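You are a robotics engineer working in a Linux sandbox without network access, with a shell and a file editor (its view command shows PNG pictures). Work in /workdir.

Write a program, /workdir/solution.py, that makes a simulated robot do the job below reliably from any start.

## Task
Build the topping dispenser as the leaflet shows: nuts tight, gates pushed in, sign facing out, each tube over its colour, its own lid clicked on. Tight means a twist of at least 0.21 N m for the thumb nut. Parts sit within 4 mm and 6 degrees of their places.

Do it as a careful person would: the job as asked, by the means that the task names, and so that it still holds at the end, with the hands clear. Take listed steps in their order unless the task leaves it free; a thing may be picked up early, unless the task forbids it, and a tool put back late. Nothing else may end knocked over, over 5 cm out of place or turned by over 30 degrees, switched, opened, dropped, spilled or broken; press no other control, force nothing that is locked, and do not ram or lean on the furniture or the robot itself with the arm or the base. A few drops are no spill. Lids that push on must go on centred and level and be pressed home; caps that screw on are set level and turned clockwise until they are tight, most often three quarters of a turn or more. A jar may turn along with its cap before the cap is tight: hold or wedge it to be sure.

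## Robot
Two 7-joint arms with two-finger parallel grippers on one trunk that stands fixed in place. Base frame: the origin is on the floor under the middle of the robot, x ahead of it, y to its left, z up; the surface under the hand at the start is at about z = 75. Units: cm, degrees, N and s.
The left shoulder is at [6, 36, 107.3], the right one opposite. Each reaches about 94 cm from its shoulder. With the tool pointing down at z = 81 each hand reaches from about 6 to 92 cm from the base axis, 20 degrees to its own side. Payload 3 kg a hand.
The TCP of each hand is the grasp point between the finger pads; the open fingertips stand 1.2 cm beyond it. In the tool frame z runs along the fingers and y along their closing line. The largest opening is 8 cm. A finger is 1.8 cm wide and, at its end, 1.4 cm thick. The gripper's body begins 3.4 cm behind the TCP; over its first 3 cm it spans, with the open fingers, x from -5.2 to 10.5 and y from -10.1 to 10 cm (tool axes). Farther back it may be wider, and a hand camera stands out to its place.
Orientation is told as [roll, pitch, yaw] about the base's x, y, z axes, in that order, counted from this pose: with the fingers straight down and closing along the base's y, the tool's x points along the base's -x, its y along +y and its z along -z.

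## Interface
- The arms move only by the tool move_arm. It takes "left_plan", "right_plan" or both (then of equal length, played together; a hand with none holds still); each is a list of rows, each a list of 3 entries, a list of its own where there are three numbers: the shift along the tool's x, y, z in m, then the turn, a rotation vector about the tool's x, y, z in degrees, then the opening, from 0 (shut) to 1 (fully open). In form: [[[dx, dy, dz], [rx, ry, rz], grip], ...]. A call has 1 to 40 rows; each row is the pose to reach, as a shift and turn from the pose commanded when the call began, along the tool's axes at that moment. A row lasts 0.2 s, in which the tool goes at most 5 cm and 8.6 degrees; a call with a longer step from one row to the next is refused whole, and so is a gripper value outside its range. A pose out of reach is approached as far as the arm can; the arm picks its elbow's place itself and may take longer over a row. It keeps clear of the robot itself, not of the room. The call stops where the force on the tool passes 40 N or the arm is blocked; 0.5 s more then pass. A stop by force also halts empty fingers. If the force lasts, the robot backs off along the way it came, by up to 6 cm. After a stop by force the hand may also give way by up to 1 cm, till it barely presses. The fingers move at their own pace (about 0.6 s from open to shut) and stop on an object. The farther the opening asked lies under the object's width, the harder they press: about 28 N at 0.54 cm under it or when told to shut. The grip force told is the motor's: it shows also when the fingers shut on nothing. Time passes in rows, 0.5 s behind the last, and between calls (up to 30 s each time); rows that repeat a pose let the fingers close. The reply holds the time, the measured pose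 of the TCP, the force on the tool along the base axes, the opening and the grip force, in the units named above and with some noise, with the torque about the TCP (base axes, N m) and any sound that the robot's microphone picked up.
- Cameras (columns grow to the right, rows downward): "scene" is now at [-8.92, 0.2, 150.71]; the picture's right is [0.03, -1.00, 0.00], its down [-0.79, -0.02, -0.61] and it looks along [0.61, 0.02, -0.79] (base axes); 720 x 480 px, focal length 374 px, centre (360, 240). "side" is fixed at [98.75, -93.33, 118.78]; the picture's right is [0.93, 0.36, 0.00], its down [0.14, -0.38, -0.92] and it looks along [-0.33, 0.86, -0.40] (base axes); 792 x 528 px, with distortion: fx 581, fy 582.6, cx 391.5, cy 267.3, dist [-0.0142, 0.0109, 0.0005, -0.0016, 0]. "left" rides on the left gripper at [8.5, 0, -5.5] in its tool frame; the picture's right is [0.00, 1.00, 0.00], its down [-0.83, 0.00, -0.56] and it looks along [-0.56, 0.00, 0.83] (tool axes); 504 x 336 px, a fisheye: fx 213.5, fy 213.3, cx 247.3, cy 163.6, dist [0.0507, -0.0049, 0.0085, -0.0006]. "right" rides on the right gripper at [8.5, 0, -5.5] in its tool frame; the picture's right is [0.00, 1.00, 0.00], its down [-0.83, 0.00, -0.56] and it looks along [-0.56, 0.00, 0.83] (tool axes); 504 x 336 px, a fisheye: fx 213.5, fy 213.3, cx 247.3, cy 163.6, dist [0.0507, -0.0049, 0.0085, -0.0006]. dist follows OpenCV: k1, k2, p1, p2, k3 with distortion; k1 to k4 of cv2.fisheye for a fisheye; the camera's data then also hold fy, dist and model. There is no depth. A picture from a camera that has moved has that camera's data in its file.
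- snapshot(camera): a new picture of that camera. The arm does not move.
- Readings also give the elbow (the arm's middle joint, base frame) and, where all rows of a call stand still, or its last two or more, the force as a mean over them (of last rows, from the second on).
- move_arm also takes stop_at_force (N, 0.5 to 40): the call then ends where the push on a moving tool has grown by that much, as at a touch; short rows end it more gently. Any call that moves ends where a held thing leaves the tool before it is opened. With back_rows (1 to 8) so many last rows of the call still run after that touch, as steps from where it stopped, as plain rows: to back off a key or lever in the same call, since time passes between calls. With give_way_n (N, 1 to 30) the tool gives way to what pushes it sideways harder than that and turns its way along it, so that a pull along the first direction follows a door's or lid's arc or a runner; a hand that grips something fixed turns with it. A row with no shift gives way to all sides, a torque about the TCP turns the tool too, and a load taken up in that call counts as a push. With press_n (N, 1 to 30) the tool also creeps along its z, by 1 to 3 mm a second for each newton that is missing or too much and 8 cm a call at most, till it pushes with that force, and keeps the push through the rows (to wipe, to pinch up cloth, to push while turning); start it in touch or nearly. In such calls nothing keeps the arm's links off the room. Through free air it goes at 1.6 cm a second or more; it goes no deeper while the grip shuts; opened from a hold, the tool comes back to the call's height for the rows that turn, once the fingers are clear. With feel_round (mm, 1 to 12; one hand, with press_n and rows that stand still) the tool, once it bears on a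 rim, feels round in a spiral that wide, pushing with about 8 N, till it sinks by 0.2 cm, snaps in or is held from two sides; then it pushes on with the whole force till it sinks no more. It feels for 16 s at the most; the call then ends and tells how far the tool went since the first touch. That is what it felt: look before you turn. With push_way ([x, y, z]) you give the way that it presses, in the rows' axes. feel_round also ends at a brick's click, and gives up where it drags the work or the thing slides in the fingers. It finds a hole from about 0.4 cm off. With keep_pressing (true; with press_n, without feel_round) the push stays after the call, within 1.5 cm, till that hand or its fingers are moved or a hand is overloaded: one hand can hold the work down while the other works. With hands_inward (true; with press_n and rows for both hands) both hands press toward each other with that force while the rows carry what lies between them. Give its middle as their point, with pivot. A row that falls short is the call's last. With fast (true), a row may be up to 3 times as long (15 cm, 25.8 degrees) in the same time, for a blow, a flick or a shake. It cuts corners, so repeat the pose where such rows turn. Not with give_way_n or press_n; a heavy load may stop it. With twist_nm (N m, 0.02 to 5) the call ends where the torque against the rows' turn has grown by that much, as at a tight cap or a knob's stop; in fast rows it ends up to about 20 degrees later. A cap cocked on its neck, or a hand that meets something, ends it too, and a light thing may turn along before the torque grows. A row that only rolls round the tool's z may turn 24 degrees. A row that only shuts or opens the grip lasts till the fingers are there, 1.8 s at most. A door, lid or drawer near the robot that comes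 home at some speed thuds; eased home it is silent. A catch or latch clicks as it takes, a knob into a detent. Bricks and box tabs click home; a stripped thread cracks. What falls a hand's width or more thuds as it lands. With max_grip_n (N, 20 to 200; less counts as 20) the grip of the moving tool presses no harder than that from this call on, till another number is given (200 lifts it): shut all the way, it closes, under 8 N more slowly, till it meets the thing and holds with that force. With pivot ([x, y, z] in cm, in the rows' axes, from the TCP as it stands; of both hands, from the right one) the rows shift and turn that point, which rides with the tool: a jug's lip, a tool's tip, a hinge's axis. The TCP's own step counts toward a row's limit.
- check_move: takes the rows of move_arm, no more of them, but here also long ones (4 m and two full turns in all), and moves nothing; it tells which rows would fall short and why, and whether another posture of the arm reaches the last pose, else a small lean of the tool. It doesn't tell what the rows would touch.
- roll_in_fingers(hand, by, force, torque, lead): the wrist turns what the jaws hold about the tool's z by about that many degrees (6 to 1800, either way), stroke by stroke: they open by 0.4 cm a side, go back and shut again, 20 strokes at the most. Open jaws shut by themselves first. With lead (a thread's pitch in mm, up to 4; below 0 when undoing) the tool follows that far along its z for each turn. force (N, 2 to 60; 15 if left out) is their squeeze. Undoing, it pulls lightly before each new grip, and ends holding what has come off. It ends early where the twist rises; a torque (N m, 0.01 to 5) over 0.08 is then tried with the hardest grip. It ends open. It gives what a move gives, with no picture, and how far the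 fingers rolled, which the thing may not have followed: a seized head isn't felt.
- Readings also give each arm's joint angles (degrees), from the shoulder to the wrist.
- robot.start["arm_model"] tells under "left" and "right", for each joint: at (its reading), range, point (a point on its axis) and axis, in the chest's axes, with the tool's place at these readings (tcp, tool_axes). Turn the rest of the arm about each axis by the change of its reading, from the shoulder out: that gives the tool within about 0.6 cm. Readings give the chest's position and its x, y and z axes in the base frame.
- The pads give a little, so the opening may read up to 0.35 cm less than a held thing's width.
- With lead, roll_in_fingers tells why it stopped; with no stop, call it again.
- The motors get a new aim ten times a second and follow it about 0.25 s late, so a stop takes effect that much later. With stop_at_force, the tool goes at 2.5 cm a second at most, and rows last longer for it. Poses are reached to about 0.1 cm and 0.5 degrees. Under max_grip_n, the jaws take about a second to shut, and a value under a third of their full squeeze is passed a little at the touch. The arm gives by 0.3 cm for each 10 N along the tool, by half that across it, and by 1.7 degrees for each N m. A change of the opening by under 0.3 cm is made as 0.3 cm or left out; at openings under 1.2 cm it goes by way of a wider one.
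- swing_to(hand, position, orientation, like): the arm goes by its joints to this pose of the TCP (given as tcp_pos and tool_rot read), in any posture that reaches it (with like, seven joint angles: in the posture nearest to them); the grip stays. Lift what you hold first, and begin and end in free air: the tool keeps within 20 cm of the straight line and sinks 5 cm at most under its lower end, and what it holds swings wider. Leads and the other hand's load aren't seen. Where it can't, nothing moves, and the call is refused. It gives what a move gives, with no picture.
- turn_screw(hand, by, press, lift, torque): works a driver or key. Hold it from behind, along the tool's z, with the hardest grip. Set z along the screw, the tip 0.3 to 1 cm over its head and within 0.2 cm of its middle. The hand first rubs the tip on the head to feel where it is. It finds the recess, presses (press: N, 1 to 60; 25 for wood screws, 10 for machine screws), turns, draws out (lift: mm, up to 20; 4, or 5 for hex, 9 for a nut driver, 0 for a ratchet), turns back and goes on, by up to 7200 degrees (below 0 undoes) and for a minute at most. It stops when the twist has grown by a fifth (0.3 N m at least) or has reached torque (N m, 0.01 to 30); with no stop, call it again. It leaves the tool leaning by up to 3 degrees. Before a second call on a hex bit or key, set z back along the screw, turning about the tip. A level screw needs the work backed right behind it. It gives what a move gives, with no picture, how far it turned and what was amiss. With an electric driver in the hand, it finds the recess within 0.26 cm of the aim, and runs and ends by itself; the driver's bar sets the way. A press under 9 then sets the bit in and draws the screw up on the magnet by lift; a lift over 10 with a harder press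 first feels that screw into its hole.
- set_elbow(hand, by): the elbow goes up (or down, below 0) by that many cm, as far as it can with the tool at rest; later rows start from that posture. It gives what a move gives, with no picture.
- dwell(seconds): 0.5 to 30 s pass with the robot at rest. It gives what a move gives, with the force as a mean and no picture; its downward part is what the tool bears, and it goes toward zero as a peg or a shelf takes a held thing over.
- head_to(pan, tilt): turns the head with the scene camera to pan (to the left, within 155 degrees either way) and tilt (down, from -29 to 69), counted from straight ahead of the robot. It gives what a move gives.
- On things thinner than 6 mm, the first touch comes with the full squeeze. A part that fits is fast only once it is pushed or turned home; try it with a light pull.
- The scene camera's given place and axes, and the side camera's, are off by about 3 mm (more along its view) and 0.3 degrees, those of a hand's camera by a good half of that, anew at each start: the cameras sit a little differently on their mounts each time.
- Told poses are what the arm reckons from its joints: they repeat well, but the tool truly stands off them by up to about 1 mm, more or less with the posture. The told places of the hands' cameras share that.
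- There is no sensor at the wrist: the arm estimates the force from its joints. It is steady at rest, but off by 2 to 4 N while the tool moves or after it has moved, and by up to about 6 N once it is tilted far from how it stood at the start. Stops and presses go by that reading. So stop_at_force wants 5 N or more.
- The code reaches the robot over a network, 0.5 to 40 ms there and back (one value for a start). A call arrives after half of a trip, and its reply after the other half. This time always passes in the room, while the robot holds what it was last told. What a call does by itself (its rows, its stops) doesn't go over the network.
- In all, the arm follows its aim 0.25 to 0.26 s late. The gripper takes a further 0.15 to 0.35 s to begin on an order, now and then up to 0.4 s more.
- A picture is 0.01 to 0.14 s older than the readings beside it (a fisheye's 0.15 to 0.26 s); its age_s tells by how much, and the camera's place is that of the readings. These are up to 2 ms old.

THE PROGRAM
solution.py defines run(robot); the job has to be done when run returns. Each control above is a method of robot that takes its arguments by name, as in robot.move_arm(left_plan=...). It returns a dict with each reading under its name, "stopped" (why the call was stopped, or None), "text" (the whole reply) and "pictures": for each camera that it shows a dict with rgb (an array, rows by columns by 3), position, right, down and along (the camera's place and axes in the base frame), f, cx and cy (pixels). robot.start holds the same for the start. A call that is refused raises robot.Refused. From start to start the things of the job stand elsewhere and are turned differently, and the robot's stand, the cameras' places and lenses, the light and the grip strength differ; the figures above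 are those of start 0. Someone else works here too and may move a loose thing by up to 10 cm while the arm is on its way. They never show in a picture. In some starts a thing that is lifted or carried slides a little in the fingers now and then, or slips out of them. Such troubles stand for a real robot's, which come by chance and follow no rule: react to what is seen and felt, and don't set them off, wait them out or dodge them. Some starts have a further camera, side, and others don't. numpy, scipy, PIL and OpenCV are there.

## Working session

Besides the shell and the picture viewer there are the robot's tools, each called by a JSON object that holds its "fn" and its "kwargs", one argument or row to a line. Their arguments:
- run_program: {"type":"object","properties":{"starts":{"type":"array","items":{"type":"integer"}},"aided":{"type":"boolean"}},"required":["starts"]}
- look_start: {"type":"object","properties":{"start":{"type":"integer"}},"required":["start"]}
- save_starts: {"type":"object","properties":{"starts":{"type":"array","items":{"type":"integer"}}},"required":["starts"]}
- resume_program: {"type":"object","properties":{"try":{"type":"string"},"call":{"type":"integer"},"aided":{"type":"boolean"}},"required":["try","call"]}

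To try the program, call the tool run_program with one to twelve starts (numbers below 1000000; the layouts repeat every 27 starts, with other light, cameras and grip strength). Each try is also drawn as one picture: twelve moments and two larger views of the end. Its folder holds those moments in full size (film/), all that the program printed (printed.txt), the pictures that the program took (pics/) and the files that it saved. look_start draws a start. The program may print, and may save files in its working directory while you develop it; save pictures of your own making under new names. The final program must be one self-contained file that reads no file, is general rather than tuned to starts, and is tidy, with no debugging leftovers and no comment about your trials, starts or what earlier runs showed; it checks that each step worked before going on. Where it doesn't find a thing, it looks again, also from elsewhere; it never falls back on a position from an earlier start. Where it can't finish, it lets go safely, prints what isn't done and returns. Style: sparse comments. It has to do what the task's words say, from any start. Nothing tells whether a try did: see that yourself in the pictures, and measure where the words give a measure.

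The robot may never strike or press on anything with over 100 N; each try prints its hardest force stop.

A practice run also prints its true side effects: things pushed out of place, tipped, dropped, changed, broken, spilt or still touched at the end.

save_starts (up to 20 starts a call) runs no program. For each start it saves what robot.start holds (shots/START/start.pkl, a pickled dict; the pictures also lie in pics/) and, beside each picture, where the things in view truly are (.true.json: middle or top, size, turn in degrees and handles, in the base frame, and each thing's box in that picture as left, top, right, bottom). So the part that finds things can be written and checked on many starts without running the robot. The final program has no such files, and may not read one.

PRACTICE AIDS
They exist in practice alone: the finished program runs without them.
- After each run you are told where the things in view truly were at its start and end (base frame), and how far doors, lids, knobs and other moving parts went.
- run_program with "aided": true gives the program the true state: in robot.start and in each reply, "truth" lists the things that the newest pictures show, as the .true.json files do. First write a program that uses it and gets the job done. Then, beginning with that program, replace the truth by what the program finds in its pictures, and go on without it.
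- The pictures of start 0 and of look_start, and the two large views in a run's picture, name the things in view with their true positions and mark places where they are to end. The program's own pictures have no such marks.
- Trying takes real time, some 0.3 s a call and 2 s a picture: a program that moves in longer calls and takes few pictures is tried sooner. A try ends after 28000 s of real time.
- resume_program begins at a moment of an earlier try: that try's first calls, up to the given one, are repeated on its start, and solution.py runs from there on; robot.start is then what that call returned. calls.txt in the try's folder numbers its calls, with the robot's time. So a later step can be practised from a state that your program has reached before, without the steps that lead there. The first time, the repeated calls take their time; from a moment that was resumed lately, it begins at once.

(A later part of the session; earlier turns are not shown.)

{"fn": "run_program", "kwargs": {
  "starts": [122,123,124,125,126,127,128,129,130,131,132,133]
}}

```text
start 122: the program ran to its end; ended at 2398 s after 1159 calls; force stops 1, the hardest at 42 N; side effects: none; picture: runs/039_start122/film.png
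truly, at the start (base frame, cm): dispenser stand middle [83.5, 9.8, 80.9], turned 155.0 degrees; crumb tray middle [79.4, -20.2, 75.8], turned 163.0 degrees; dispenser bridge middle [48.8, 8.5, 75.8], turned 87.0 degrees; topping sign middle [60.5, -23.7, 76.9], turned 84.0 degrees; topping cup middle [47.6, -32.5, 76.6], turned 96.0 degrees; valve body middle [76.9, 38.6, 77.7], turned 126.0 degrees; slide gate middle [71.3, 54.9, 76.3], turned 89.0 degrees; chocolate chip tube middle [50.8, 48.1, 80.3], turned 93.0 degrees; topping cup middle [51.0, -43.5, 76.6], turned 96.0 degrees; valve body middle [39.2, 51.3, 77.7], turned -84.0 degrees; slide gate middle [61.6, 57.3, 76.3], turned -124.0 degrees; sprinkle tube middle [87.0, 36.2, 79.6], turned -12.0 degrees; topping cup middle [48.0, -12.4, 76.6], turned -21.0 degrees; valve body middle [58.7, 48.5, 78.3], turned 93.0 degrees; slide gate middle [82.3, 46.2, 76.3], turned 112.0 degrees; pistachio tube middle [51.2, 39.9, 80.3], turned 93.0 degrees
truly, at the end (base frame, cm): dispenser stand middle [62.4, 5.6, 80.9], turned 86.0 degrees; crumb tray middle [61.6, 5.7, 77.4], turned -94.0 degrees; dispenser bridge middle [61.6, 5.6, 85.2], turned 86.0 degrees; topping sign middle [67.3, 5.2, 77.9], turned 87.0 degrees; topping cup middle [62.2, 13.3, 78.6], turned 48.0 degrees; valve body middle [61.2, -1.9, 86.1], turned 87.0 degrees; slide gate middle [62.3, 5.6, 87.4], turned 86.0 degrees; chocolate chip tube middle [61.2, -1.9, 92.1], turned 54.0 degrees; topping cup middle [61.0, -1.9, 78.6], turned 153.0 degrees; valve body middle [62.2, 13.2, 86.1], turned 86.0 degrees; slide gate middle [61.9, -1.9, 87.4], turned 87.0 degrees; sprinkle tube middle [61.6, 5.7, 92.1], turned -60.0 degrees; topping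 cup middle [61.5, 5.8, 78.6], turned -9.0 degrees; valve body middle [61.6, 5.6, 86.1], turned 86.0 degrees; slide gate middle [62.9, 13.2, 87.4], turned 86.0 degrees; pistachio tube middle [62.2, 13.2, 92.1], turned 83.0 degrees

start 123: the program ran to its end; ended at 2173 s after 1038 calls; force stops 0; side effects: none; picture: runs/039_start123/film.png
truly, at the start (base frame, cm): dispenser stand middle [80.8, -4.6, 80.9], turned 43.0 degrees; crumb tray middle [79.0, -38.2, 75.8], turned -86.0 degrees; dispenser bridge middle [51.6, -10.5, 75.8], turned 90.0 degrees; topping sign middle [64.1, -32.6, 76.9], turned 63.0 degrees; topping cup middle [55.0, -36.8, 76.6], turned 4.0 degrees; valve body middle [82.3, 17.7, 77.7], turned 115.0 degrees; slide gate middle [68.1, 15.8, 76.3], turned -88.0 degrees; chocolate chip tube middle [60.4, 48.9, 79.6], turned -18.0 degrees; topping cup middle [49.6, -46.3, 76.6], turned 61.0 degrees; valve body middle [80.9, 43.7, 77.7], turned -138.0 degrees; slide gate middle [37.2, 31.2, 76.3], turned 122.0 degrees; sprinkle tube middle [65.4, 25.1, 79.6], turned -120.0 degrees; topping cup middle [60.9, -4.0, 76.6], turned -3.0 degrees; valve body middle [58.0, 37.6, 78.3], turned 90.0 degrees; slide gate middle [36.6, 41.5, 76.3], turned -9.0 degrees; pistachio tube middle [79.3, 33.1, 79.6], turned -70.0 degrees
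truly, at the end (base frame, cm): dispenser stand middle [60.8, -3.7, 80.9], turned 82.0 degrees; crumb tray middle [60.2, -3.6, 77.4], turned -98.0 degrees; dispenser bridge middle [60.1, -3.6, 85.2], turned 82.0 degrees; topping sign middle [65.7, -4.4, 77.9], turned 82.0 degrees; topping cup middle [59.2, -11.3, 78.6], turned 56.0 degrees; valve body middle [60.1, -3.7, 86.1], turned 82.0 degrees; slide gate middle [61.9, 3.8, 87.4], turned 83.0 degrees; chocolate chip tube middle [59.1, -11.1, 92.1], turned -146.0 degrees; topping cup middle [61.2, 3.9, 78.6], turned 23.0 degrees; valve body middle [59.1, -11.1, 86.1], turned 82.0 degrees; slide gate middle [60.8, -3.8, 87.4], turned 82.0 degrees; sprinkle tube middle [60.1, -3.7, 92.1], turned -173.0 degrees; topping cup middle [60.1, -3.7, 78.6], turned -8.0 degrees; valve body middle [61.2, 4.0, 86.1], turned -98.0 degrees; slide gate middle [59.8, -11.2, 87.4], turned 82.0 degrees; pistachio tube middle [61.2, 4.0, 92.1], turned -164.0 degrees

start 124: the program ran to its end; ended at 1230 s after 461 calls; force stops 0; side effects: td valve1 on the floor; picture: runs/039_start124/film.png
truly, at the start (base frame, cm): dispenser stand middle [61.3, 6.9, 80.9], turned 87.0 degrees; crumb tray middle [83.0, -14.0, 75.8], turned -7.0 degrees; dispenser bridge middle [50.0, 8.4, 75.8], turned 90.0 degrees; topping sign middle [61.2, -21.7, 76.9], turned 91.0 degrees; topping cup middle [78.9, -29.7, 76.6], turned -176.0 degrees; valve body middle [40.5, 42.0, 77.7], turned -135.0 degrees; slide gate middle [68.3, 38.7, 76.3], turned 126.0 degrees; chocolate chip tube middle [70.7, 30.5, 79.6], turned 90.0 degrees; topping cup middle [30.7, -17.1, 76.6], turned -118.0 degrees; valve body middle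 [91.5, 29.5, 77.7], turned -136.0 degrees; slide gate middle [91.1, 43.4, 76.3], turned -149.0 degrees; sprinkle tube middle [51.4, 30.4, 80.3], turned 93.0 degrees; topping cup middle [44.1, -25.9, 76.6], turned 153.0 degrees; valve body middle [55.9, 55.3, 77.7], turned 174.0 degrees; slide gate middle [79.7, 51.4, 76.3], turned -28.0 degrees; pistachio tube middle [89.4, 20.7, 79.6], turned 56.0 degrees
truly, at the end (base frame, cm): dispenser stand middle [61.3, 7.0, 80.9], turned 87.0 degrees; crumb tray middle [60.6, 7.0, 77.4], turned 87.0 degrees; dispenser bridge middle [60.7, 7.0, 85.2], turned 87.0 degrees; topping sign middle [61.2, -21.7, 76.9], turned 91.0 degrees; topping cup middle [60.2, -0.5, 78.6], turned -119.0 degrees; valve body middle [60.2, -0.6, 86.1], turned -94.0 degrees; slide gate middle [68.3, 38.7, 76.3], turned 126.0 degrees; chocolate chip tube middle [70.7, 30.5, 79.6], turned 90.0 degrees; topping cup middle [61.1, 14.7, 78.6], turned 57.0 degrees; valve body middle [145.7, 2.5, 2.4], turned 129.0 degrees; slide gate middle [91.1, 43.4, 76.3], turned -149.0 degrees; sprinkle tube middle [51.4, 30.4, 80.3], turned 93.0 degrees; topping cup middle [60.7, 7.1, 78.6], turned 164.0 degrees; valve body middle [60.7, 7.0, 86.1], turned 87.0 degrees; slide gate middle [79.7, 51.4, 76.3], turned -28.0 degrees; pistachio tube middle [89.4, 20.7, 79.6], turned 56.0 degrees
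Stopped, because there is no way to take the valve body. Not done: valve body, slide gate, slide gate, slide gate, tube, tube, tube, brown lid, pink lid, green lid, sign, putting the sign's holder back.

start 125: the program ran to its end; ended at 2378 s after 1116 calls; force stops 0; side effects: none; picture: runs/039_start125/film.png
truly, at the start (base frame, cm): dispenser stand middle [61.7, -4.7, 80.9], turned -95.0 degrees; crumb tray middle [42.8, 35.3, 75.8], turned 69.0 degrees; dispenser bridge middle [76.5, -1.7, 75.8], turned -85.0 degrees; topping sign middle [58.3, 28.9, 76.9], turned -117.0 degrees; topping cup middle [49.8, 16.8, 76.6], turned -92.0 degrees; valve body middle [34.5, -7.5, 77.7], turned 102.0 degrees; slide gate middle [49.5, -10.3, 76.3], turned -171.0 degrees; chocolate chip tube middle [66.0, -53.6, 79.6], turned -114.0 degrees; topping cup middle [89.3, 32.7, 76.6], turned -176.0 degrees; valve body middle [59.0, -42.2, 77.7], turned -58.0 degrees; slide gate middle [41.5, -39.6, 76.3], turned 8.0 degrees; sprinkle tube middle [90.0, -41.4, 79.6], turned 146.0 degrees; topping cup middle [45.5, 1.1, 76.6], turned 58.0 degrees; valve body middle [74.0, -53.0, 77.7], turned -92.0 degrees; slide gate middle [50.6, -46.3, 76.3], turned 103.0 degrees; pistachio tube middle [51.9, -26.9, 79.6], turned 25.0 degrees
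truly, at the end (base frame, cm): dispenser stand middle [46.5, -6.1, 80.9], turned 116.0 degrees; crumb tray middle [45.9, -6.4, 77.4], turned -64.0 degrees; dispenser bridge middle [45.9, -6.4, 85.2], turned -64.0 degrees; topping sign middle [50.9, -4.0, 77.9], turned 115.0 degrees; topping cup middle [45.9, -6.5, 78.6], turned -66.0 degrees; valve body middle [45.8, -6.4, 86.1], turned 116.0 degrees; slide gate middle [43.2, 0.7, 87.4], turned 116.0 degrees; chocolate chip tube middle [49.3, -13.2, 92.1], turned 2.0 degrees; topping cup middle [42.8, 0.4, 78.6], turned -15.0 degrees; valve body middle [49.2, -13.3, 86.1], turned 115.0 degrees; slide gate middle [46.4, -6.1, 87.4], turned 116.0 degrees; sprinkle tube middle [45.8, -6.4, 92.1], turned 82.0 degrees; topping cup middle [49.2, -13.2, 78.6], turned 83.0 degrees; valve body middle [42.6, 0.4, 86.1], turned -64.0 degrees; slide gate middle [49.8, -13.0, 87.4], turned 116.0 degrees; pistachio tube middle [42.5, 0.4, 92.1], turned 125.0 degrees

start 126: the program ran to its end; ended at 2013 s after 929 calls; force stops 0; side effects: none; picture: runs/039_start126/film.png
truly, at the start (base frame, cm): dispenser stand middle [74.6, 4.6, 80.9], turned 37.0 degrees; crumb tray middle [77.6, -21.3, 75.8], turned -32.0 degrees; dispenser bridge middle [51.0, 10.4, 75.8], turned 95.0 degrees; topping sign middle [60.8, -25.5, 76.9], turned 100.0 degrees; topping cup middle [38.0, -36.2, 76.6], turned 131.0 degrees; valve body middle [75.2, 28.0, 77.7], turned -74.0 degrees; slide gate middle [85.5, 51.5, 76.3], turned 69.0 degrees; chocolate chip tube middle [50.0, 47.6, 80.3], turned 90.0 degrees; topping cup middle [48.4, -25.6, 76.6], turned 66.0 degrees; valve body middle [52.5, 57.4, 77.7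], turned 55.0 degrees; slide gate middle [76.6, 40.4, 76.3], turned -87.0 degrees; sprinkle tube middle [44.4, 40.6, 79.6], turned 100.0 degrees; topping cup middle [52.4, -11.5, 76.6], turned 7.0 degrees; valve body middle [58.0, 47.6, 78.3], turned 90.0 degrees; slide gate middle [76.3, 53.5, 76.3], turned -177.0 degrees; pistachio tube middle [41.4, 49.6, 79.6], turned 86.0 degrees
truly, at the end (base frame, cm): dispenser stand middle [63.3, 4.3, 80.9], turned 89.0 degrees; crumb tray middle [62.6, 4.3, 77.4], turned 89.0 degrees; dispenser bridge middle [62.6, 4.3, 85.2], turned 89.0 degrees; topping sign middle [68.2, 4.2, 77.9], turned 89.0 degrees; topping cup middle [62.8, 11.8, 78.6], turned 85.0 degrees; valve body middle [62.5, -3.4, 86.1], turned -91.0 degrees; slide gate middle [63.4, 12.0, 87.4], turned 90.0 degrees; chocolate chip tube middle [62.5, -3.4, 92.1], turned 53.0 degrees; topping cup middle [62.7, 4.3, 78.6], turned 140.0 degrees; valve body middle [62.6, 4.3, 86.1], turned 89.0 degrees; slide gate middle [63.3, 4.3, 87.4], turned 89.0 degrees; sprinkle tube middle [62.6, 4.3, 92.1], turned 69.0 degrees; topping cup middle [62.6, -3.3, 78.6], turned 36.0 degrees; valve body middle [62.7, 12.0, 86.1], turned 90.0 degrees; slide gate middle [63.2, -3.4, 87.4], turned 89.0 degrees; pistachio tube middle [62.7, 11.9, 92.1], turned 11.0 degrees

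start 127: the program ran to its end; ended at 2144 s after 848 calls; force stops 1, the hardest at 40 N; side effects: none; picture: runs/039_start127/film.png
truly, at the start (base frame, cm): dispenser stand middle [65.6, 9.3, 80.9], turned 95.0 degrees; crumb tray middle [82.2, -17.1, 75.8], turned 165.0 degrees; dispenser bridge middle [47.2, 7.6, 75.8], turned 92.0 degrees; topping sign middle [61.1, -18.8, 76.9], turned 95.0 degrees; topping cup middle [53.9, -35.9, 76.6], turned -153.0 degrees; valve body middle [63.0, 62.1, 77.7], turned 100.0 degrees; slide gate middle [82.7, 27.3, 76.3], turned -168.0 degrees; chocolate chip tube middle [38.1, 54.9, 79.6], turned 163.0 degrees; topping cup middle [45.5, -22.7, 76.6], turned 62.0 degrees; valve body middle [70.0, 54.5, 77.7], turned 176.0 degrees; slide gate middle [82.0, 36.4, 76.3], turned 177.0 degrees; sprinkle tube middle [38.6, 40.1, 79.6], turned -120.0 degrees; topping cup middle [41.4, -13.9, 76.6], turned 133.0 degrees; valve body middle [58.0, 47.6, 78.3], turned 90.0 degrees; slide gate middle [81.3, 45.3, 76.3], turned -170.0 degrees; pistachio tube middle [50.0, 39.4, 80.3], turned 90.0 degrees
truly, at the end (base frame, cm): dispenser stand middle [62.8, 10.1, 80.9], turned 80.0 degrees; crumb tray middle [62.2, 10.3, 77.4], turned -100.0 degrees; dispenser bridge middle [62.1, 10.2, 85.2], turned -100.0 degrees; topping sign middle [61.1, -18.8, 76.9], turned 95.0 degrees; topping cup middle [60.9, 2.9, 78.6], turned -99.0 degrees; valve body middle [63.4, 17.7, 86.1], turned -100.0 degrees; slide gate middle [62.7, 10.2, 87.4], turned 80.0 degrees; chocolate chip tube middle [60.7, 2.9, 92.1], turned 108.0 degrees; topping cup middle [62.2, 10.4, 78.6], turned 9.0 degrees; valve body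 middle [60.7, 2.8, 86.1], turned 80.0 degrees; slide gate middle [64.1, 17.6, 87.4], turned 80.0 degrees; sprinkle tube middle [42.0, 30.0, 79.5], turned -97.0 degrees; topping cup middle [63.6, 17.8, 78.6], turned 33.0 degrees; valve body middle [62.1, 10.3, 86.1], turned -100.0 degrees; slide gate middle [61.4, 2.7, 87.4], turned 80.0 degrees; pistachio tube middle [50.0, 39.4, 80.3], turned 90.0 degrees
Stopped, because there is no way to take the tube. Not done: tube, tube, brown lid, pink lid, green lid, sign, putting the sign's holder back.

start 128: the program ran to its end; ended at 1781 s after 833 calls; force stops 0; side effects: none; picture: runs/039_start128/film.png
truly, at the start (base frame, cm): dispenser stand middle [61.7, 5.9, 80.9], turned 86.0 degrees; crumb tray middle [85.5, -11.4, 75.8], turned -5.0 degrees; dispenser bridge middle [49.6, 9.0, 75.8], turned 90.0 degrees; topping sign middle [63.8, -22.4, 76.9], turned 110.0 degrees; topping cup middle [51.3, -16.3, 76.6], turned 160.0 degrees; valve body middle [58.0, 31.2, 78.3], turned 90.0 degrees; slide gate middle [66.2, 60.9, 76.3], turned -81.0 degrees; chocolate chip tube middle [48.4, 58.9, 79.6], turned -172.0 degrees; topping cup middle [60.5, -44.6, 76.6], turned 173.0 degrees; valve body middle [78.7, 23.1, 77.7], turned -106.0 degrees; slide gate middle [83.0, 34.1, 76.3], turned 165.0 degrees; sprinkle tube middle [50.0, 31.2, 80.3], turned 90.0 degrees; topping cup middle [31.7, -37.4, 76.6], turned 137.0 degrees; valve body middle [69.8, 50.1, 77.7], turned 60.0 degrees; slide gate middle [69.7, 40.6, 76.3], turned -134.0 degrees; pistachio tube middle [40.2, 40.6, 79.6], turned 118.0 degrees
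truly, at the end (base frame, cm): dispenser stand middle [61.6, 5.9, 80.9], turned 86.0 degrees; crumb tray middle [61.0, 5.9, 77.4], turned 86.0 degrees; dispenser bridge middle [60.9, 6.0, 85.2], turned 87.0 degrees; topping sign middle [66.5, 5.7, 77.9], turned 86.0 degrees; topping cup middle [61.0, 5.9, 78.6], turned 171.0 degrees; valve body middle [61.3, 13.5, 86.1], turned 87.0 degrees; slide gate middle [61.1, -1.7, 87.4], turned 86.0 degrees; chocolate chip tube middle [60.4, -1.5, 92.1], turned 65.0 degrees; topping cup middle [60.5, -1.8, 78.6], turned -115.0 degrees; valve body middle [60.9, 6.0, 86.1], turned 85.0 degrees; slide gate middle [62.0, 13.5, 87.4], turned 87.0 degrees; sprinkle tube middle [61.0, 6.0, 92.1], turned 24.0 degrees; topping cup middle [61.5, 13.4, 78.6], turned 87.0 degrees; valve body middle [60.4, -1.6, 86.1], turned -94.0 degrees; slide gate middle [61.6, 5.9, 87.4], turned 86.0 degrees; pistachio tube middle [61.3, 13.5, 92.1], turned -169.0 degrees

start 129: the program ran to its end; ended at 2176 s after 1039 calls; force stops 0; side effects: none; picture: runs/039_start129/film.png
truly, at the start (base frame, cm): dispenser stand middle [65.2, 8.4, 80.9], turned 90.0 degrees; crumb tray middle [79.8, -26.0, 75.8], turned -83.0 degrees; dispenser bridge middle [50.3, 7.9, 75.8], turned 90.0 degrees; topping sign middle [65.4, -26.6, 76.9], turned 121.0 degrees; topping cup middle [33.6, -19.8, 76.6], turned 138.0 degrees; valve body middle [84.9, 18.1, 77.7], turned 165.0 degrees; slide gate middle [56.4, 15.1, 76.3], turned 179.0 degrees; chocolate chip tube middle [46.7, 59.5, 79.6], turned 159.0 degrees; topping cup middle [52.6, -20.9, 76.6], turned -11.0 degrees; valve body middle [65.1, 58.4, 77.7], turned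 56.0 degrees; slide gate middle [90.8, 30.2, 76.3], turned 176.0 degrees; sprinkle tube middle [37.4, 40.7, 79.6], turned 162.0 degrees; topping cup middle [88.1, 5.7, 76.6], turned -8.0 degrees; valve body middle [70.0, 35.3, 77.4], turned -127.0 degrees; slide gate middle [76.6, 43.0, 76.3], turned -116.0 degrees; pistachio tube middle [37.5, 51.1, 79.6], turned 87.0 degrees
truly, at the end (base frame, cm): dispenser stand middle [61.6, 8.4, 80.9], turned 90.0 degrees; crumb tray middle [60.9, 8.4, 77.4], turned 90.0 degrees; dispenser bridge middle [60.8, 8.4, 85.2], turned 90.0 degrees; topping sign middle [66.5, 8.3, 77.9], turned 90.0 degrees; topping cup middle [61.0, 8.4, 78.6], turned 123.0 degrees; valve body middle [60.8, 8.5, 86.1], turned 90.0 degrees; slide gate middle [61.5, 0.9, 87.4], turned 90.0 degrees; chocolate chip tube middle [60.8, 0.9, 92.1], turned 39.0 degrees; topping cup middle [60.8, 0.8, 78.6], turned 35.0 degrees; valve body middle [60.8, 0.9, 86.1], turned -90.0 degrees; slide gate middle [61.6, 16.1, 87.4], turned 90.0 degrees; sprinkle tube middle [60.9, 8.5, 92.1], turned 147.0 degrees; topping cup middle [61.0, 16.1, 78.6], turned -94.0 degrees; valve body middle [60.9, 16.0, 86.1], turned 90.0 degrees; slide gate middle [61.5, 8.5, 87.4], turned 90.0 degrees; pistachio tube middle [61.0, 16.0, 92.1], turned 88.0 degrees

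start 130: the program ran to its end; ended at 964 s after 431 calls; force stops 1, the hardest at 40 N; side effects: none; picture: runs/039_start130/film.png
truly, at the start (base frame, cm): dispenser stand middle [72.9, 3.6, 80.9], turned -172.0 degrees; crumb tray middle [88.7, -19.9, 75.8], turned -101.0 degrees; dispenser bridge middle [48.9, 3.9, 75.8], turned 90.0 degrees; topping sign middle [64.7, -15.7, 76.9], turned 114.0 degrees; topping cup middle [55.0, -36.6, 76.6], turned 26.0 degrees; valve body middle [75.5, 38.8, 77.7], turned 122.0 degrees; slide gate middle [59.0, 19.1, 76.3], turned 3.0 degrees; chocolate chip tube middle [73.2, 29.7, 79.6], turned -67.0 degrees; topping cup middle [35.5, -22.5, 76.6], turned -126.0 degrees; valve body middle [39.2, 44.3, 77.7], turned -92.0 degrees; slide gate middle [74.2, 20.1, 76.3], turned -35.0 degrees; sprinkle tube middle [50.0, 39.4, 80.3], turned 159.0 degrees; topping cup middle [53.4, -23.8, 76.6], turned 7.0 degrees; valve body middle [66.8, 41.7, 77.7], turned -180.0 degrees; slide gate middle [71.8, 58.9, 76.3], turned 40.0 degrees; pistachio tube middle [47.8, 60.2, 79.6], turned -127.0 degrees
truly, at the end (base frame, cm): dispenser stand middle [55.2, 1.5, 80.9], turned 75.0 degrees; crumb tray middle [54.5, 1.7, 77.4], turned 75.0 degrees; dispenser bridge middle [54.5, 1.7, 85.2], turned 75.0 degrees; topping sign middle [73.7, -19.1, 76.9], turned 180.0 degrees; topping cup middle [52.6, -5.6, 78.6], turned 72.0 degrees; valve body middle [75.5, 38.8, 77.7], turned 122.0 degrees; slide gate middle [82.3, 50.0, 76.3], turned 0.0 degrees; chocolate chip tube middle [73.2, 29.7, 79.6], turned -67.0 degrees; topping cup middle [56.5, 9.0, 78.6], turned 143.0 degrees; valve body middle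 [39.2, 44.3, 77.7], turned -92.0 degrees; slide gate middle [79.5, 23.0, 76.3], turned 0.0 degrees; sprinkle tube middle [50.0, 39.4, 80.3], turned 159.0 degrees; topping cup middle [54.5, 1.8, 78.6], turned -23.0 degrees; valve body middle [66.8, 41.7, 77.7], turned -180.0 degrees; slide gate middle [71.8, 58.9, 76.3], turned 40.0 degrees; pistachio tube middle [47.8, 60.2, 79.6], turned -127.0 degrees
Stopped, because there is no way to take the thumb nut. Not done: thumb nut, valve body, valve body, valve body, slide gate, slide gate, slide gate, tube, tube, tube, brown lid, pink lid, green lid, sign, putting the sign's holder back.

start 131: the program ran to its end; ended at 3545 s after 1555 calls; force stops 1, the hardest at 40 N; side effects: none; picture: runs/039_start131/film.png
truly, at the start (base frame, cm): dispenser stand middle [62.5, -24.2, 80.9], turned -89.0 degrees; crumb tray middle [47.9, 14.5, 75.8], turned 99.0 degrees; dispenser bridge middle [75.4, -21.8, 75.8], turned -84.0 degrees; topping sign middle [68.0, 6.9, 76.9], turned -97.0 degrees; topping cup middle [47.9, -14.6, 76.6], turned -81.0 degrees; valve body middle [59.8, -46.6, 77.7], turned -38.0 degrees; slide gate middle [41.3, -39.0, 76.3], turned 91.0 degrees; chocolate chip tube middle [80.5, -67.8, 79.6], turned 41.0 degrees; topping cup middle [86.9, 2.1, 76.6], turned -171.0 degrees; valve body middle [68.1, -54.2, 78.3], turned -90.0 degrees; slide gate middle [58.0, -72.1, 76.3], turned -173.0 degrees; sprinkle tube middle [86.2, -54.1, 79.6], turned 38.0 degrees; topping cup middle [71.9, 27.7, 76.6], turned -2.0 degrees; valve body middle [69.6, -69.9, 77.7], turned -51.0 degrees; slide gate middle [55.8, -61.3, 76.3], turned 125.0 degrees; pistachio tube middle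 [51.2, -70.9, 79.6], turned 165.0 degrees
truly, at the end (base frame, cm): dispenser stand middle [45.5, 8.6, 80.9], turned 111.0 degrees; crumb tray middle [45.6, 8.8, 77.7], turned 111.0 degrees; dispenser bridge middle [44.8, 8.3, 85.2], turned -69.0 degrees; topping sign middle [50.1, 10.4, 77.9], turned 111.0 degrees; topping cup middle [48.1, 1.6, 78.9], turned -30.0 degrees; valve body middle [47.6, 1.2, 86.1], turned 112.0 degrees; slide gate middle [42.8, 15.7, 87.4], turned 111.0 degrees; chocolate chip tube middle [47.7, 1.2, 92.1], turned 117.0 degrees; topping cup middle [42.7, 16.0, 78.9], turned -44.0 degrees; valve body middle [44.9, 8.3, 86.1], turned 111.0 degrees; slide gate middle [45.5, 8.6, 87.4], turned 111.0 degrees; sprinkle tube middle [44.9, 8.3, 92.1], turned 15.0 degrees; topping cup middle [45.4, 8.7, 78.9], turned -27.0 degrees; valve body middle [42.1, 15.4, 86.1], turned 110.0 degrees; slide gate middle [48.3, 1.5, 87.4], turned 112.0 degrees; pistachio tube middle [42.1, 15.5, 92.1], turned -39.0 degrees

start 132: the program ran to its end; ended at 1913 s after 877 calls; force stops 0; side effects: none; picture: runs/039_start132/film.png
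truly, at the start (base frame, cm): dispenser stand middle [73.5, 8.6, 80.9], turned 143.0 degrees; crumb tray middle [76.6, -17.4, 75.8], turned 144.0 degrees; dispenser bridge middle [49.2, 3.5, 75.8], turned 93.0 degrees; topping sign middle [56.5, -22.9, 76.9], turned 105.0 degrees; topping cup middle [58.5, -39.1, 76.6], turned 101.0 degrees; valve body middle [65.5, 53.1, 77.7], turned -86.0 degrees; slide gate middle [73.4, 37.4, 76.3], turned 92.0 degrees; chocolate chip tube middle [43.2, 50.6, 79.6], turned -177.0 degrees; topping cup middle [39.5, -11.9, 76.6], turned -73.0 degrees; valve body middle [62.1, 61.0, 77.7], turned -148.0 degrees; slide gate middle [74.8, 44.5, 76.3], turned 127.0 degrees; sprinkle tube middle [50.0, 31.2, 80.3], turned 90.0 degrees; topping cup middle [47.8, -19.8, 76.6], turned -51.0 degrees; valve body middle [84.2, 56.3, 77.7], turned 71.0 degrees; slide gate middle [68.1, 30.1, 76.3], turned -69.0 degrees; pistachio tube middle [39.2, 41.8, 79.6], turned 136.0 degrees
truly, at the end (base frame, cm): dispenser stand middle [63.3, 4.0, 80.9], turned 87.0 degrees; crumb tray middle [62.7, 4.1, 77.4], turned -93.0 degrees; dispenser bridge middle [62.6, 4.0, 85.2], turned 87.0 degrees; topping sign middle [68.3, 3.8, 77.9], turned 87.0 degrees; topping cup middle [62.2, -3.6, 78.6], turned 158.0 degrees; valve body middle [62.2, -3.6, 86.1], turned 88.0 degrees; slide gate middle [63.3, 4.0, 87.4], turned 87.0 degrees; chocolate chip tube middle [62.2, -3.5, 92.1], turned 136.0 degrees; topping cup middle [63.2, 11.7, 78.6], turned -168.0 degrees; valve body middle [62.9, 11.6, 86.1], turned 87.0 degrees; slide gate middle [62.9, -3.6, 87.4], turned 88.0 degrees; sprinkle tube middle [62.7, 4.0, 92.1], turned 28.0 degrees; topping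 cup middle [62.7, 4.2, 78.6], turned -39.0 degrees; valve body middle [62.7, 4.0, 86.1], turned -93.0 degrees; slide gate middle [63.6, 11.7, 87.4], turned 87.0 degrees; pistachio tube middle [62.9, 11.7, 92.1], turned -146.0 degrees

start 133: the program ran to its end; ended at 2359 s after 1108 calls; force stops 0; side effects: none; picture: runs/039_start133/film.png
truly, at the start (base frame, cm): dispenser stand middle [82.0, -6.3, 80.9], turned -32.0 degrees; crumb tray middle [77.4, -27.0, 75.8], turned 0.0 degrees; dispenser bridge middle [49.7, -10.4, 75.8], turned 89.0 degrees; topping sign middle [58.8, -29.7, 76.9], turned 93.0 degrees; topping cup middle [60.4, -4.1, 76.6], turned -86.0 degrees; valve body middle [87.1, 14.6, 77.7], turned -45.0 degrees; slide gate middle [59.1, 52.0, 76.3], turned 149.0 degrees; chocolate chip tube middle [74.2, 38.3, 79.6], turned -103.0 degrees; topping cup middle [49.6, -35.4, 76.6], turned -18.0 degrees; valve body middle [40.4, 43.5, 77.7], turned 102.0 degrees; slide gate middle [31.4, 26.1, 76.3], turned -124.0 degrees; sprinkle tube middle [50.2, 22.6, 80.3], turned 88.0 degrees; topping cup middle [74.0, -36.6, 76.6], turned -26.0 degrees; valve body middle [60.6, 11.5, 77.7], turned -178.0 degrees; slide gate middle [83.2, 28.0, 76.3], turned 177.0 degrees; pistachio tube middle [50.5, 30.8, 80.3], turned 88.0 degrees
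truly, at the end (base frame, cm): dispenser stand middle [60.1, -0.1, 80.9], turned 85.0 degrees; crumb tray middle [59.4, 0.0, 77.4], turned 84.0 degrees; dispenser bridge middle [59.4, 0.0, 85.2], turned 85.0 degrees; topping sign middle [65.0, -0.5, 77.9], turned 85.0 degrees; topping cup middle [60.1, 7.7, 78.6], turned -169.0 degrees; valve body middle [59.5, 0.1, 86.1], turned -95.0 degrees; slide gate middle [60.8, 7.6, 87.4], turned 85.0 degrees; chocolate chip tube middle [58.8, -7.6, 92.1], turned -138.0 degrees; topping cup middle [59.4, 0.1, 78.6], turned 6.0 degrees; valve body middle [60.1, 7.6, 86.1], turned 85.0 degrees; slide gate middle [59.4, -7.6, 87.4], turned 85.0 degrees; sprinkle tube middle [59.5, 0.1, 92.1], turned 81.0 degrees; topping cup middle [58.7, -7.5, 78.6], turned 29.0 degrees; valve body middle [58.7, -7.6, 86.1], turned 85.0 degrees; slide gate middle [60.2, 0.0, 87.4], turned 85.0 degrees; pistachio tube middle [60.2, 7.7, 92.1], turned 22.0 degrees
```

```bash
cd /workdir && ls runs | tail -15 && cat /tmp/dryall.txt | tail -40 && wc -l src/*
```

```text
038_start4
038_start7
039_start122
039_start123
039_start124
039_start125
039_start126
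039_start127
039_start128
039_start129
039_start130
039_start131
039_start132
039_start133
dry
1 ok calls 579 rows 3985 471s 1:bridge t16/8 s18/33 5:cup 11:body 12:gate 13:gate 21:holder
2 ok calls 553 rows 3881 313s 1:bridge t3/6 s5/9 11:body 12:gate 21:holder
0 ok calls 646 rows 4402 876s 1:bridge 1:lid 1:tube t9/17 s28/54 5:cup 8:tube 8:nut 11:body 12:gate 13:gate 14:gate 21:holder
3 ok calls 536 rows 3804 154s t5/0 s17/32 12:gate 13:gate 21:holder
4 ok calls 630 rows 4445 171s 1:holder 1:nut 1:cup 1:cup t46/71 s36/72 14:gate 17:tube 18:lid 20:lid 21:holder
5 ok calls 664 rows 4493 151s 1:lid 1:bridge 1:cup 1:body 1:gate 1:nut t11/10 s39/79 12:gate 13:gate 14:gate 17:tube 17:tube 21:holder
6 ok calls 539 rows 3648 145s t7/13 s0/0 12:gate 13:gate 18:lid 21:holder
8 ok calls 543 rows 3598 134s t2/3 s1/2 5:cup 8:tube 12:gate 21:holder
7 ok calls 642 rows 4536 237s 1:tray 1:nut 1:cup 1:nut 1:gate t7/11 s61/163 11:body 13:gate 14:gate 15:lid 21:holder
10 ok calls 532 rows 3703 112s 12:gate 13:gate 14:tube 21:holder
9 ok calls 621 rows 4299 159s 1:tray 1:nut 1:cup t5/8 s61/168 8:nut 11:body 13:gate 14:gate 17:tube 21:holder
11 ok calls 548 rows 3675 174s 1:bridge t3/5 s4/7 12:gate 14:gate 21:holder
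12 ok calls 567 rows 3989 254s 1:bridge t4/8 s1/2 11:body 12:gate 13:gate 21:holder
13 ok calls 617 rows 4082 264s 1:bridge 1:lid 1:lid 1:nut 1:tube 1:nut 1:gate t3/5 s38/77 12:gate 21:holder
14 ok calls 586 rows 3882 190s 1:lid 1:nut t8/1 s33/64 8:tube 8:body 12:gate 14:gate 21:holder
15 ok calls 619 rows 4208 189s 1:bridge 1:lid 1:cup 1:nut t12/6 s23/43 12:gate 13:gate 14:tube 14:gate 21:holder
16 ok calls 542 rows 3556 160s 5:cup 11:body 12:gate 14:gate 21:holder
17 ok calls 613 rows 4255 140s 1:holder 1:lid 1:gate 1:cup 1:cup t35/56 s43/89 13:gate 14:gate 21:holder
18 ok calls 532 rows 3662 115s 1:tray t7/11 s22/41 12:gate 21:holder
20 ok calls 505 rows 3457 105s 12:gate 21:holder
19 ok calls 533 rows 3592 129s t6/12 s2/3 12:gate 13:gate 21:holder
21 ok calls 586 rows 3956 132s 1:gate t3/6 s3/6 5:cup 11:body 11:body 12:gate 14:gate 21:holder
22 ok calls 575 rows 3952 119s 1:bridge 1:gate 1:gate 1:tube t25/44 s33/64 13:gate 21:holder !12:bridge-0.1
24 ok calls 537 rows 3723 127s 1:tray t3/6 s25/47 12:gate 21:holder
23 ok calls 607 rows 4243 229s 1:tray 1:nut 1:nut 1:cup t6/9 s61/160 5:cup 13:gate 14:gate 21:holder
25 ok calls 607 rows 4228 201s 1:bridge 1:holder 1:cup 1:body t22/36 s34/66 12:gate 13:gate 14:gate 21:holder
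26 ok calls 503 rows 3398 116s 12:gate 21:holder
   305 src/10_geometry.py
   241 src/20_parts.py
   270 src/30_view.py
   190 src/40_find.py
   117 src/45_bench.py
   359 src/50_arm.py
   444 src/60_plan.py
   486 src/70_handle.py
   284 src/90_run.py
  2696 total
```

```bash
cd /workdir && grep -E "TROUBLE|STEP" runs/039_*/log.txt | grep -B1 TROUBLE | cut -c1-200 | grep -v '^--' | head -120
```

```text
runs/039_start122/log.txt:[321 1112s] STEP 8 thumb nut
runs/039_start122/log.txt:[353 1172s] TROUBLE the valve body has slipped
runs/039_start122/log.txt:[479 1633s] STEP 11 valve body
runs/039_start122/log.txt:[546 1768s] TROUBLE the valve body has slipped
runs/039_start122/log.txt:[576 1833s] TROUBLE the valve body has slipped
runs/039_start122/log.txt:[616 1907s] STEP 12 slide gate
runs/039_start122/log.txt:[632 1938s] TROUBLE the slide gate has slipped
runs/039_start122/log.txt:[1008 3360s] STEP 21 sign
runs/039_start122/log.txt:[1041 3411s] TROUBLE the sign holder has slipped
runs/039_start123/log.txt:[537 1950s] STEP 13 slide gate
runs/039_start123/log.txt:[550 1978s] TROUBLE a pose was out of reach
runs/039_start123/log.txt:[759 2678s] STEP 17 tube
runs/039_start123/log.txt:[771 2693s] TROUBLE the tube has slipped
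runs/039_start123/log.txt:[804 2740s] TROUBLE the tube has slipped
runs/039_start124/log.txt:[351 1440s] STEP 11 valve body
runs/039_start124/log.txt:[363 1463s] TROUBLE the valve body has slipped
runs/039_start124/log.txt:[387 1590s] TROUBLE there is no way to take the valve body
runs/039_start124/log.txt:[396 1619s] TROUBLE there is no way to take the valve body
runs/039_start124/log.txt:[405 1641s] TROUBLE there is no way to take the valve body
runs/039_start124/log.txt:[414 1663s] TROUBLE there is no way to take the valve body
runs/039_start124/log.txt:[423 1685s] TROUBLE there is no way to take the valve body
runs/039_start124/log.txt:[432 1711s] TROUBLE there is no way to take the valve body
runs/039_start124/log.txt:[441 1731s] TROUBLE there is no way to take the valve body
runs/039_start124/log.txt:[450 1755s] TROUBLE there is no way to take the valve body
runs/039_start124/log.txt:[459 1776s] TROUBLE there is no way to take the valve body
runs/039_start125/log.txt:[34 217s] STEP 1 stand
runs/039_start125/log.txt:[134 508s] TROUBLE a move was stopped: stopped in row 12 (left hand): the held thing left the tool; the commanded pose is now the measured one
runs/039_start125/log.txt:[160 621s] TROUBLE a move was stopped: stopped in row 12 (left hand): the held thing left the tool; the commanded pose is now the measured one
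runs/039_start125/log.txt:[187 711s] TROUBLE a move was stopped: stopped in row 13 (left hand): the held thing left the tool; the commanded pose is now the measured one
runs/039_start125/log.txt:[838 2903s] STEP 18 brown lid
runs/039_start125/log.txt:[895 3079s] TROUBLE the brown lid doesn't click on
runs/039_start126/log.txt:[146 534s] STEP 4 cup
runs/039_start126/log.txt:[158 560s] TROUBLE the fingers didn't shut well on the cup
runs/039_start127/log.txt:[349 1515s] STEP 10 valve body
runs/039_start127/log.txt:[360 1536s] TROUBLE the valve body has slipped
runs/039_start127/log.txt:[671 2732s] STEP 16 tube
runs/039_start127/log.txt:[684 2751s] TROUBLE the tube has slipped
runs/039_start127/log.txt:[798 3029s] TROUBLE there is no way to take the tube
runs/039_start127/log.txt:[804 3065s] TROUBLE there is no way to take the tube
runs/039_start127/log.txt:[810 3106s] TROUBLE there is no way to take the tube
runs/039_start127/log.txt:[816 3146s] TROUBLE there is no way to take the tube
runs/039_start127/log.txt:[822 3186s] TROUBLE there is no way to take the tube
runs/039_start127/log.txt:[828 3225s] TROUBLE there is no way to take the tube
runs/039_start127/log.txt:[834 3266s] TROUBLE there is no way to take the tube
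runs/039_start127/log.txt:[840 3304s] TROUBLE there is no way to take the tube
runs/039_start127/log.txt:[846 3345s] TROUBLE there is no way to take the tube
runs/039_start128/log.txt:[85 352s] STEP 4 cup
runs/039_start128/log.txt:[97 380s] TROUBLE the fingers didn't shut well on the cup
runs/039_start129/log.txt:[86 388s] STEP 2 crumb tray
runs/039_start129/log.txt:[111 469s] TROUBLE the crumb tray has slipped
runs/039_start129/log.txt:[135 533s] TROUBLE the fingers met something over the crumb tray
runs/039_start129/log.txt:[169 605s] TROUBLE the fingers didn't shut well on the crumb tray
runs/039_start130/log.txt:[335 1075s] STEP 8 thumb nut
runs/039_start130/log.txt:[347 1100s] TROUBLE there is no way to take the thumb nut
runs/039_start130/log.txt:[356 1119s] TROUBLE there is no way to take the thumb nut
runs/039_start130/log.txt:[365 1138s] TROUBLE there is no way to take the thumb nut
runs/039_start130/log.txt:[374 1156s] TROUBLE there is no way to take the thumb nut
runs/039_start130/log.txt:[383 1173s] TROUBLE there is no way to take the thumb nut
runs/039_start130/log.txt:[392 1191s] TROUBLE there is no way to take the thumb nut
runs/039_start130/log.txt:[401 1208s] TROUBLE there is no way to take the thumb nut
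runs/039_start130/log.txt:[410 1225s] TROUBLE there is no way to take the thumb nut
runs/039_start130/log.txt:[419 1241s] TROUBLE there is no way to take the thumb nut
runs/039_start130/log.txt:[428 1258s] TROUBLE there is no way to take the thumb nut
runs/039_start131/log.txt:[187 692s] STEP 3 cup
runs/039_start131/log.txt:[234 865s] TROUBLE the cup doesn't go home
runs/039_start131/log.txt:[295 1062s] TROUBLE the cup doesn't go home
runs/039_start131/log.txt:[360 1272s] TROUBLE the cup doesn't go home
runs/039_start131/log.txt:[417 1492s] TROUBLE the cup doesn't go home
runs/039_start131/log.txt:[476 1698s] TROUBLE the cup doesn't go home
runs/039_start131/log.txt:[532 1885s] TROUBLE the cup doesn't go home
runs/039_start131/log.txt:[594 2058s] TROUBLE the cup doesn't go home
runs/039_start131/log.txt:[667 2253s] STEP 4 cup
runs/039_start131/log.txt:[706 2417s] TROUBLE the cup doesn't go home
runs/039_start131/log.txt:[747 2504s] STEP 5 cup
runs/039_start131/log.txt:[809 2701s] TROUBLE the cup doesn't go home
runs/039_start133/log.txt:[426 1540s] STEP 10 valve body
runs/039_start133/log.txt:[438 1561s] TROUBLE the valve body has slipped
runs/039_start133/log.txt:[483 1662s] STEP 11 valve body
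runs/039_start133/log.txt:[534 1760s] TROUBLE the valve body has slipped
runs/039_start133/log.txt:[592 1902s] TROUBLE the valve body has slipped
```

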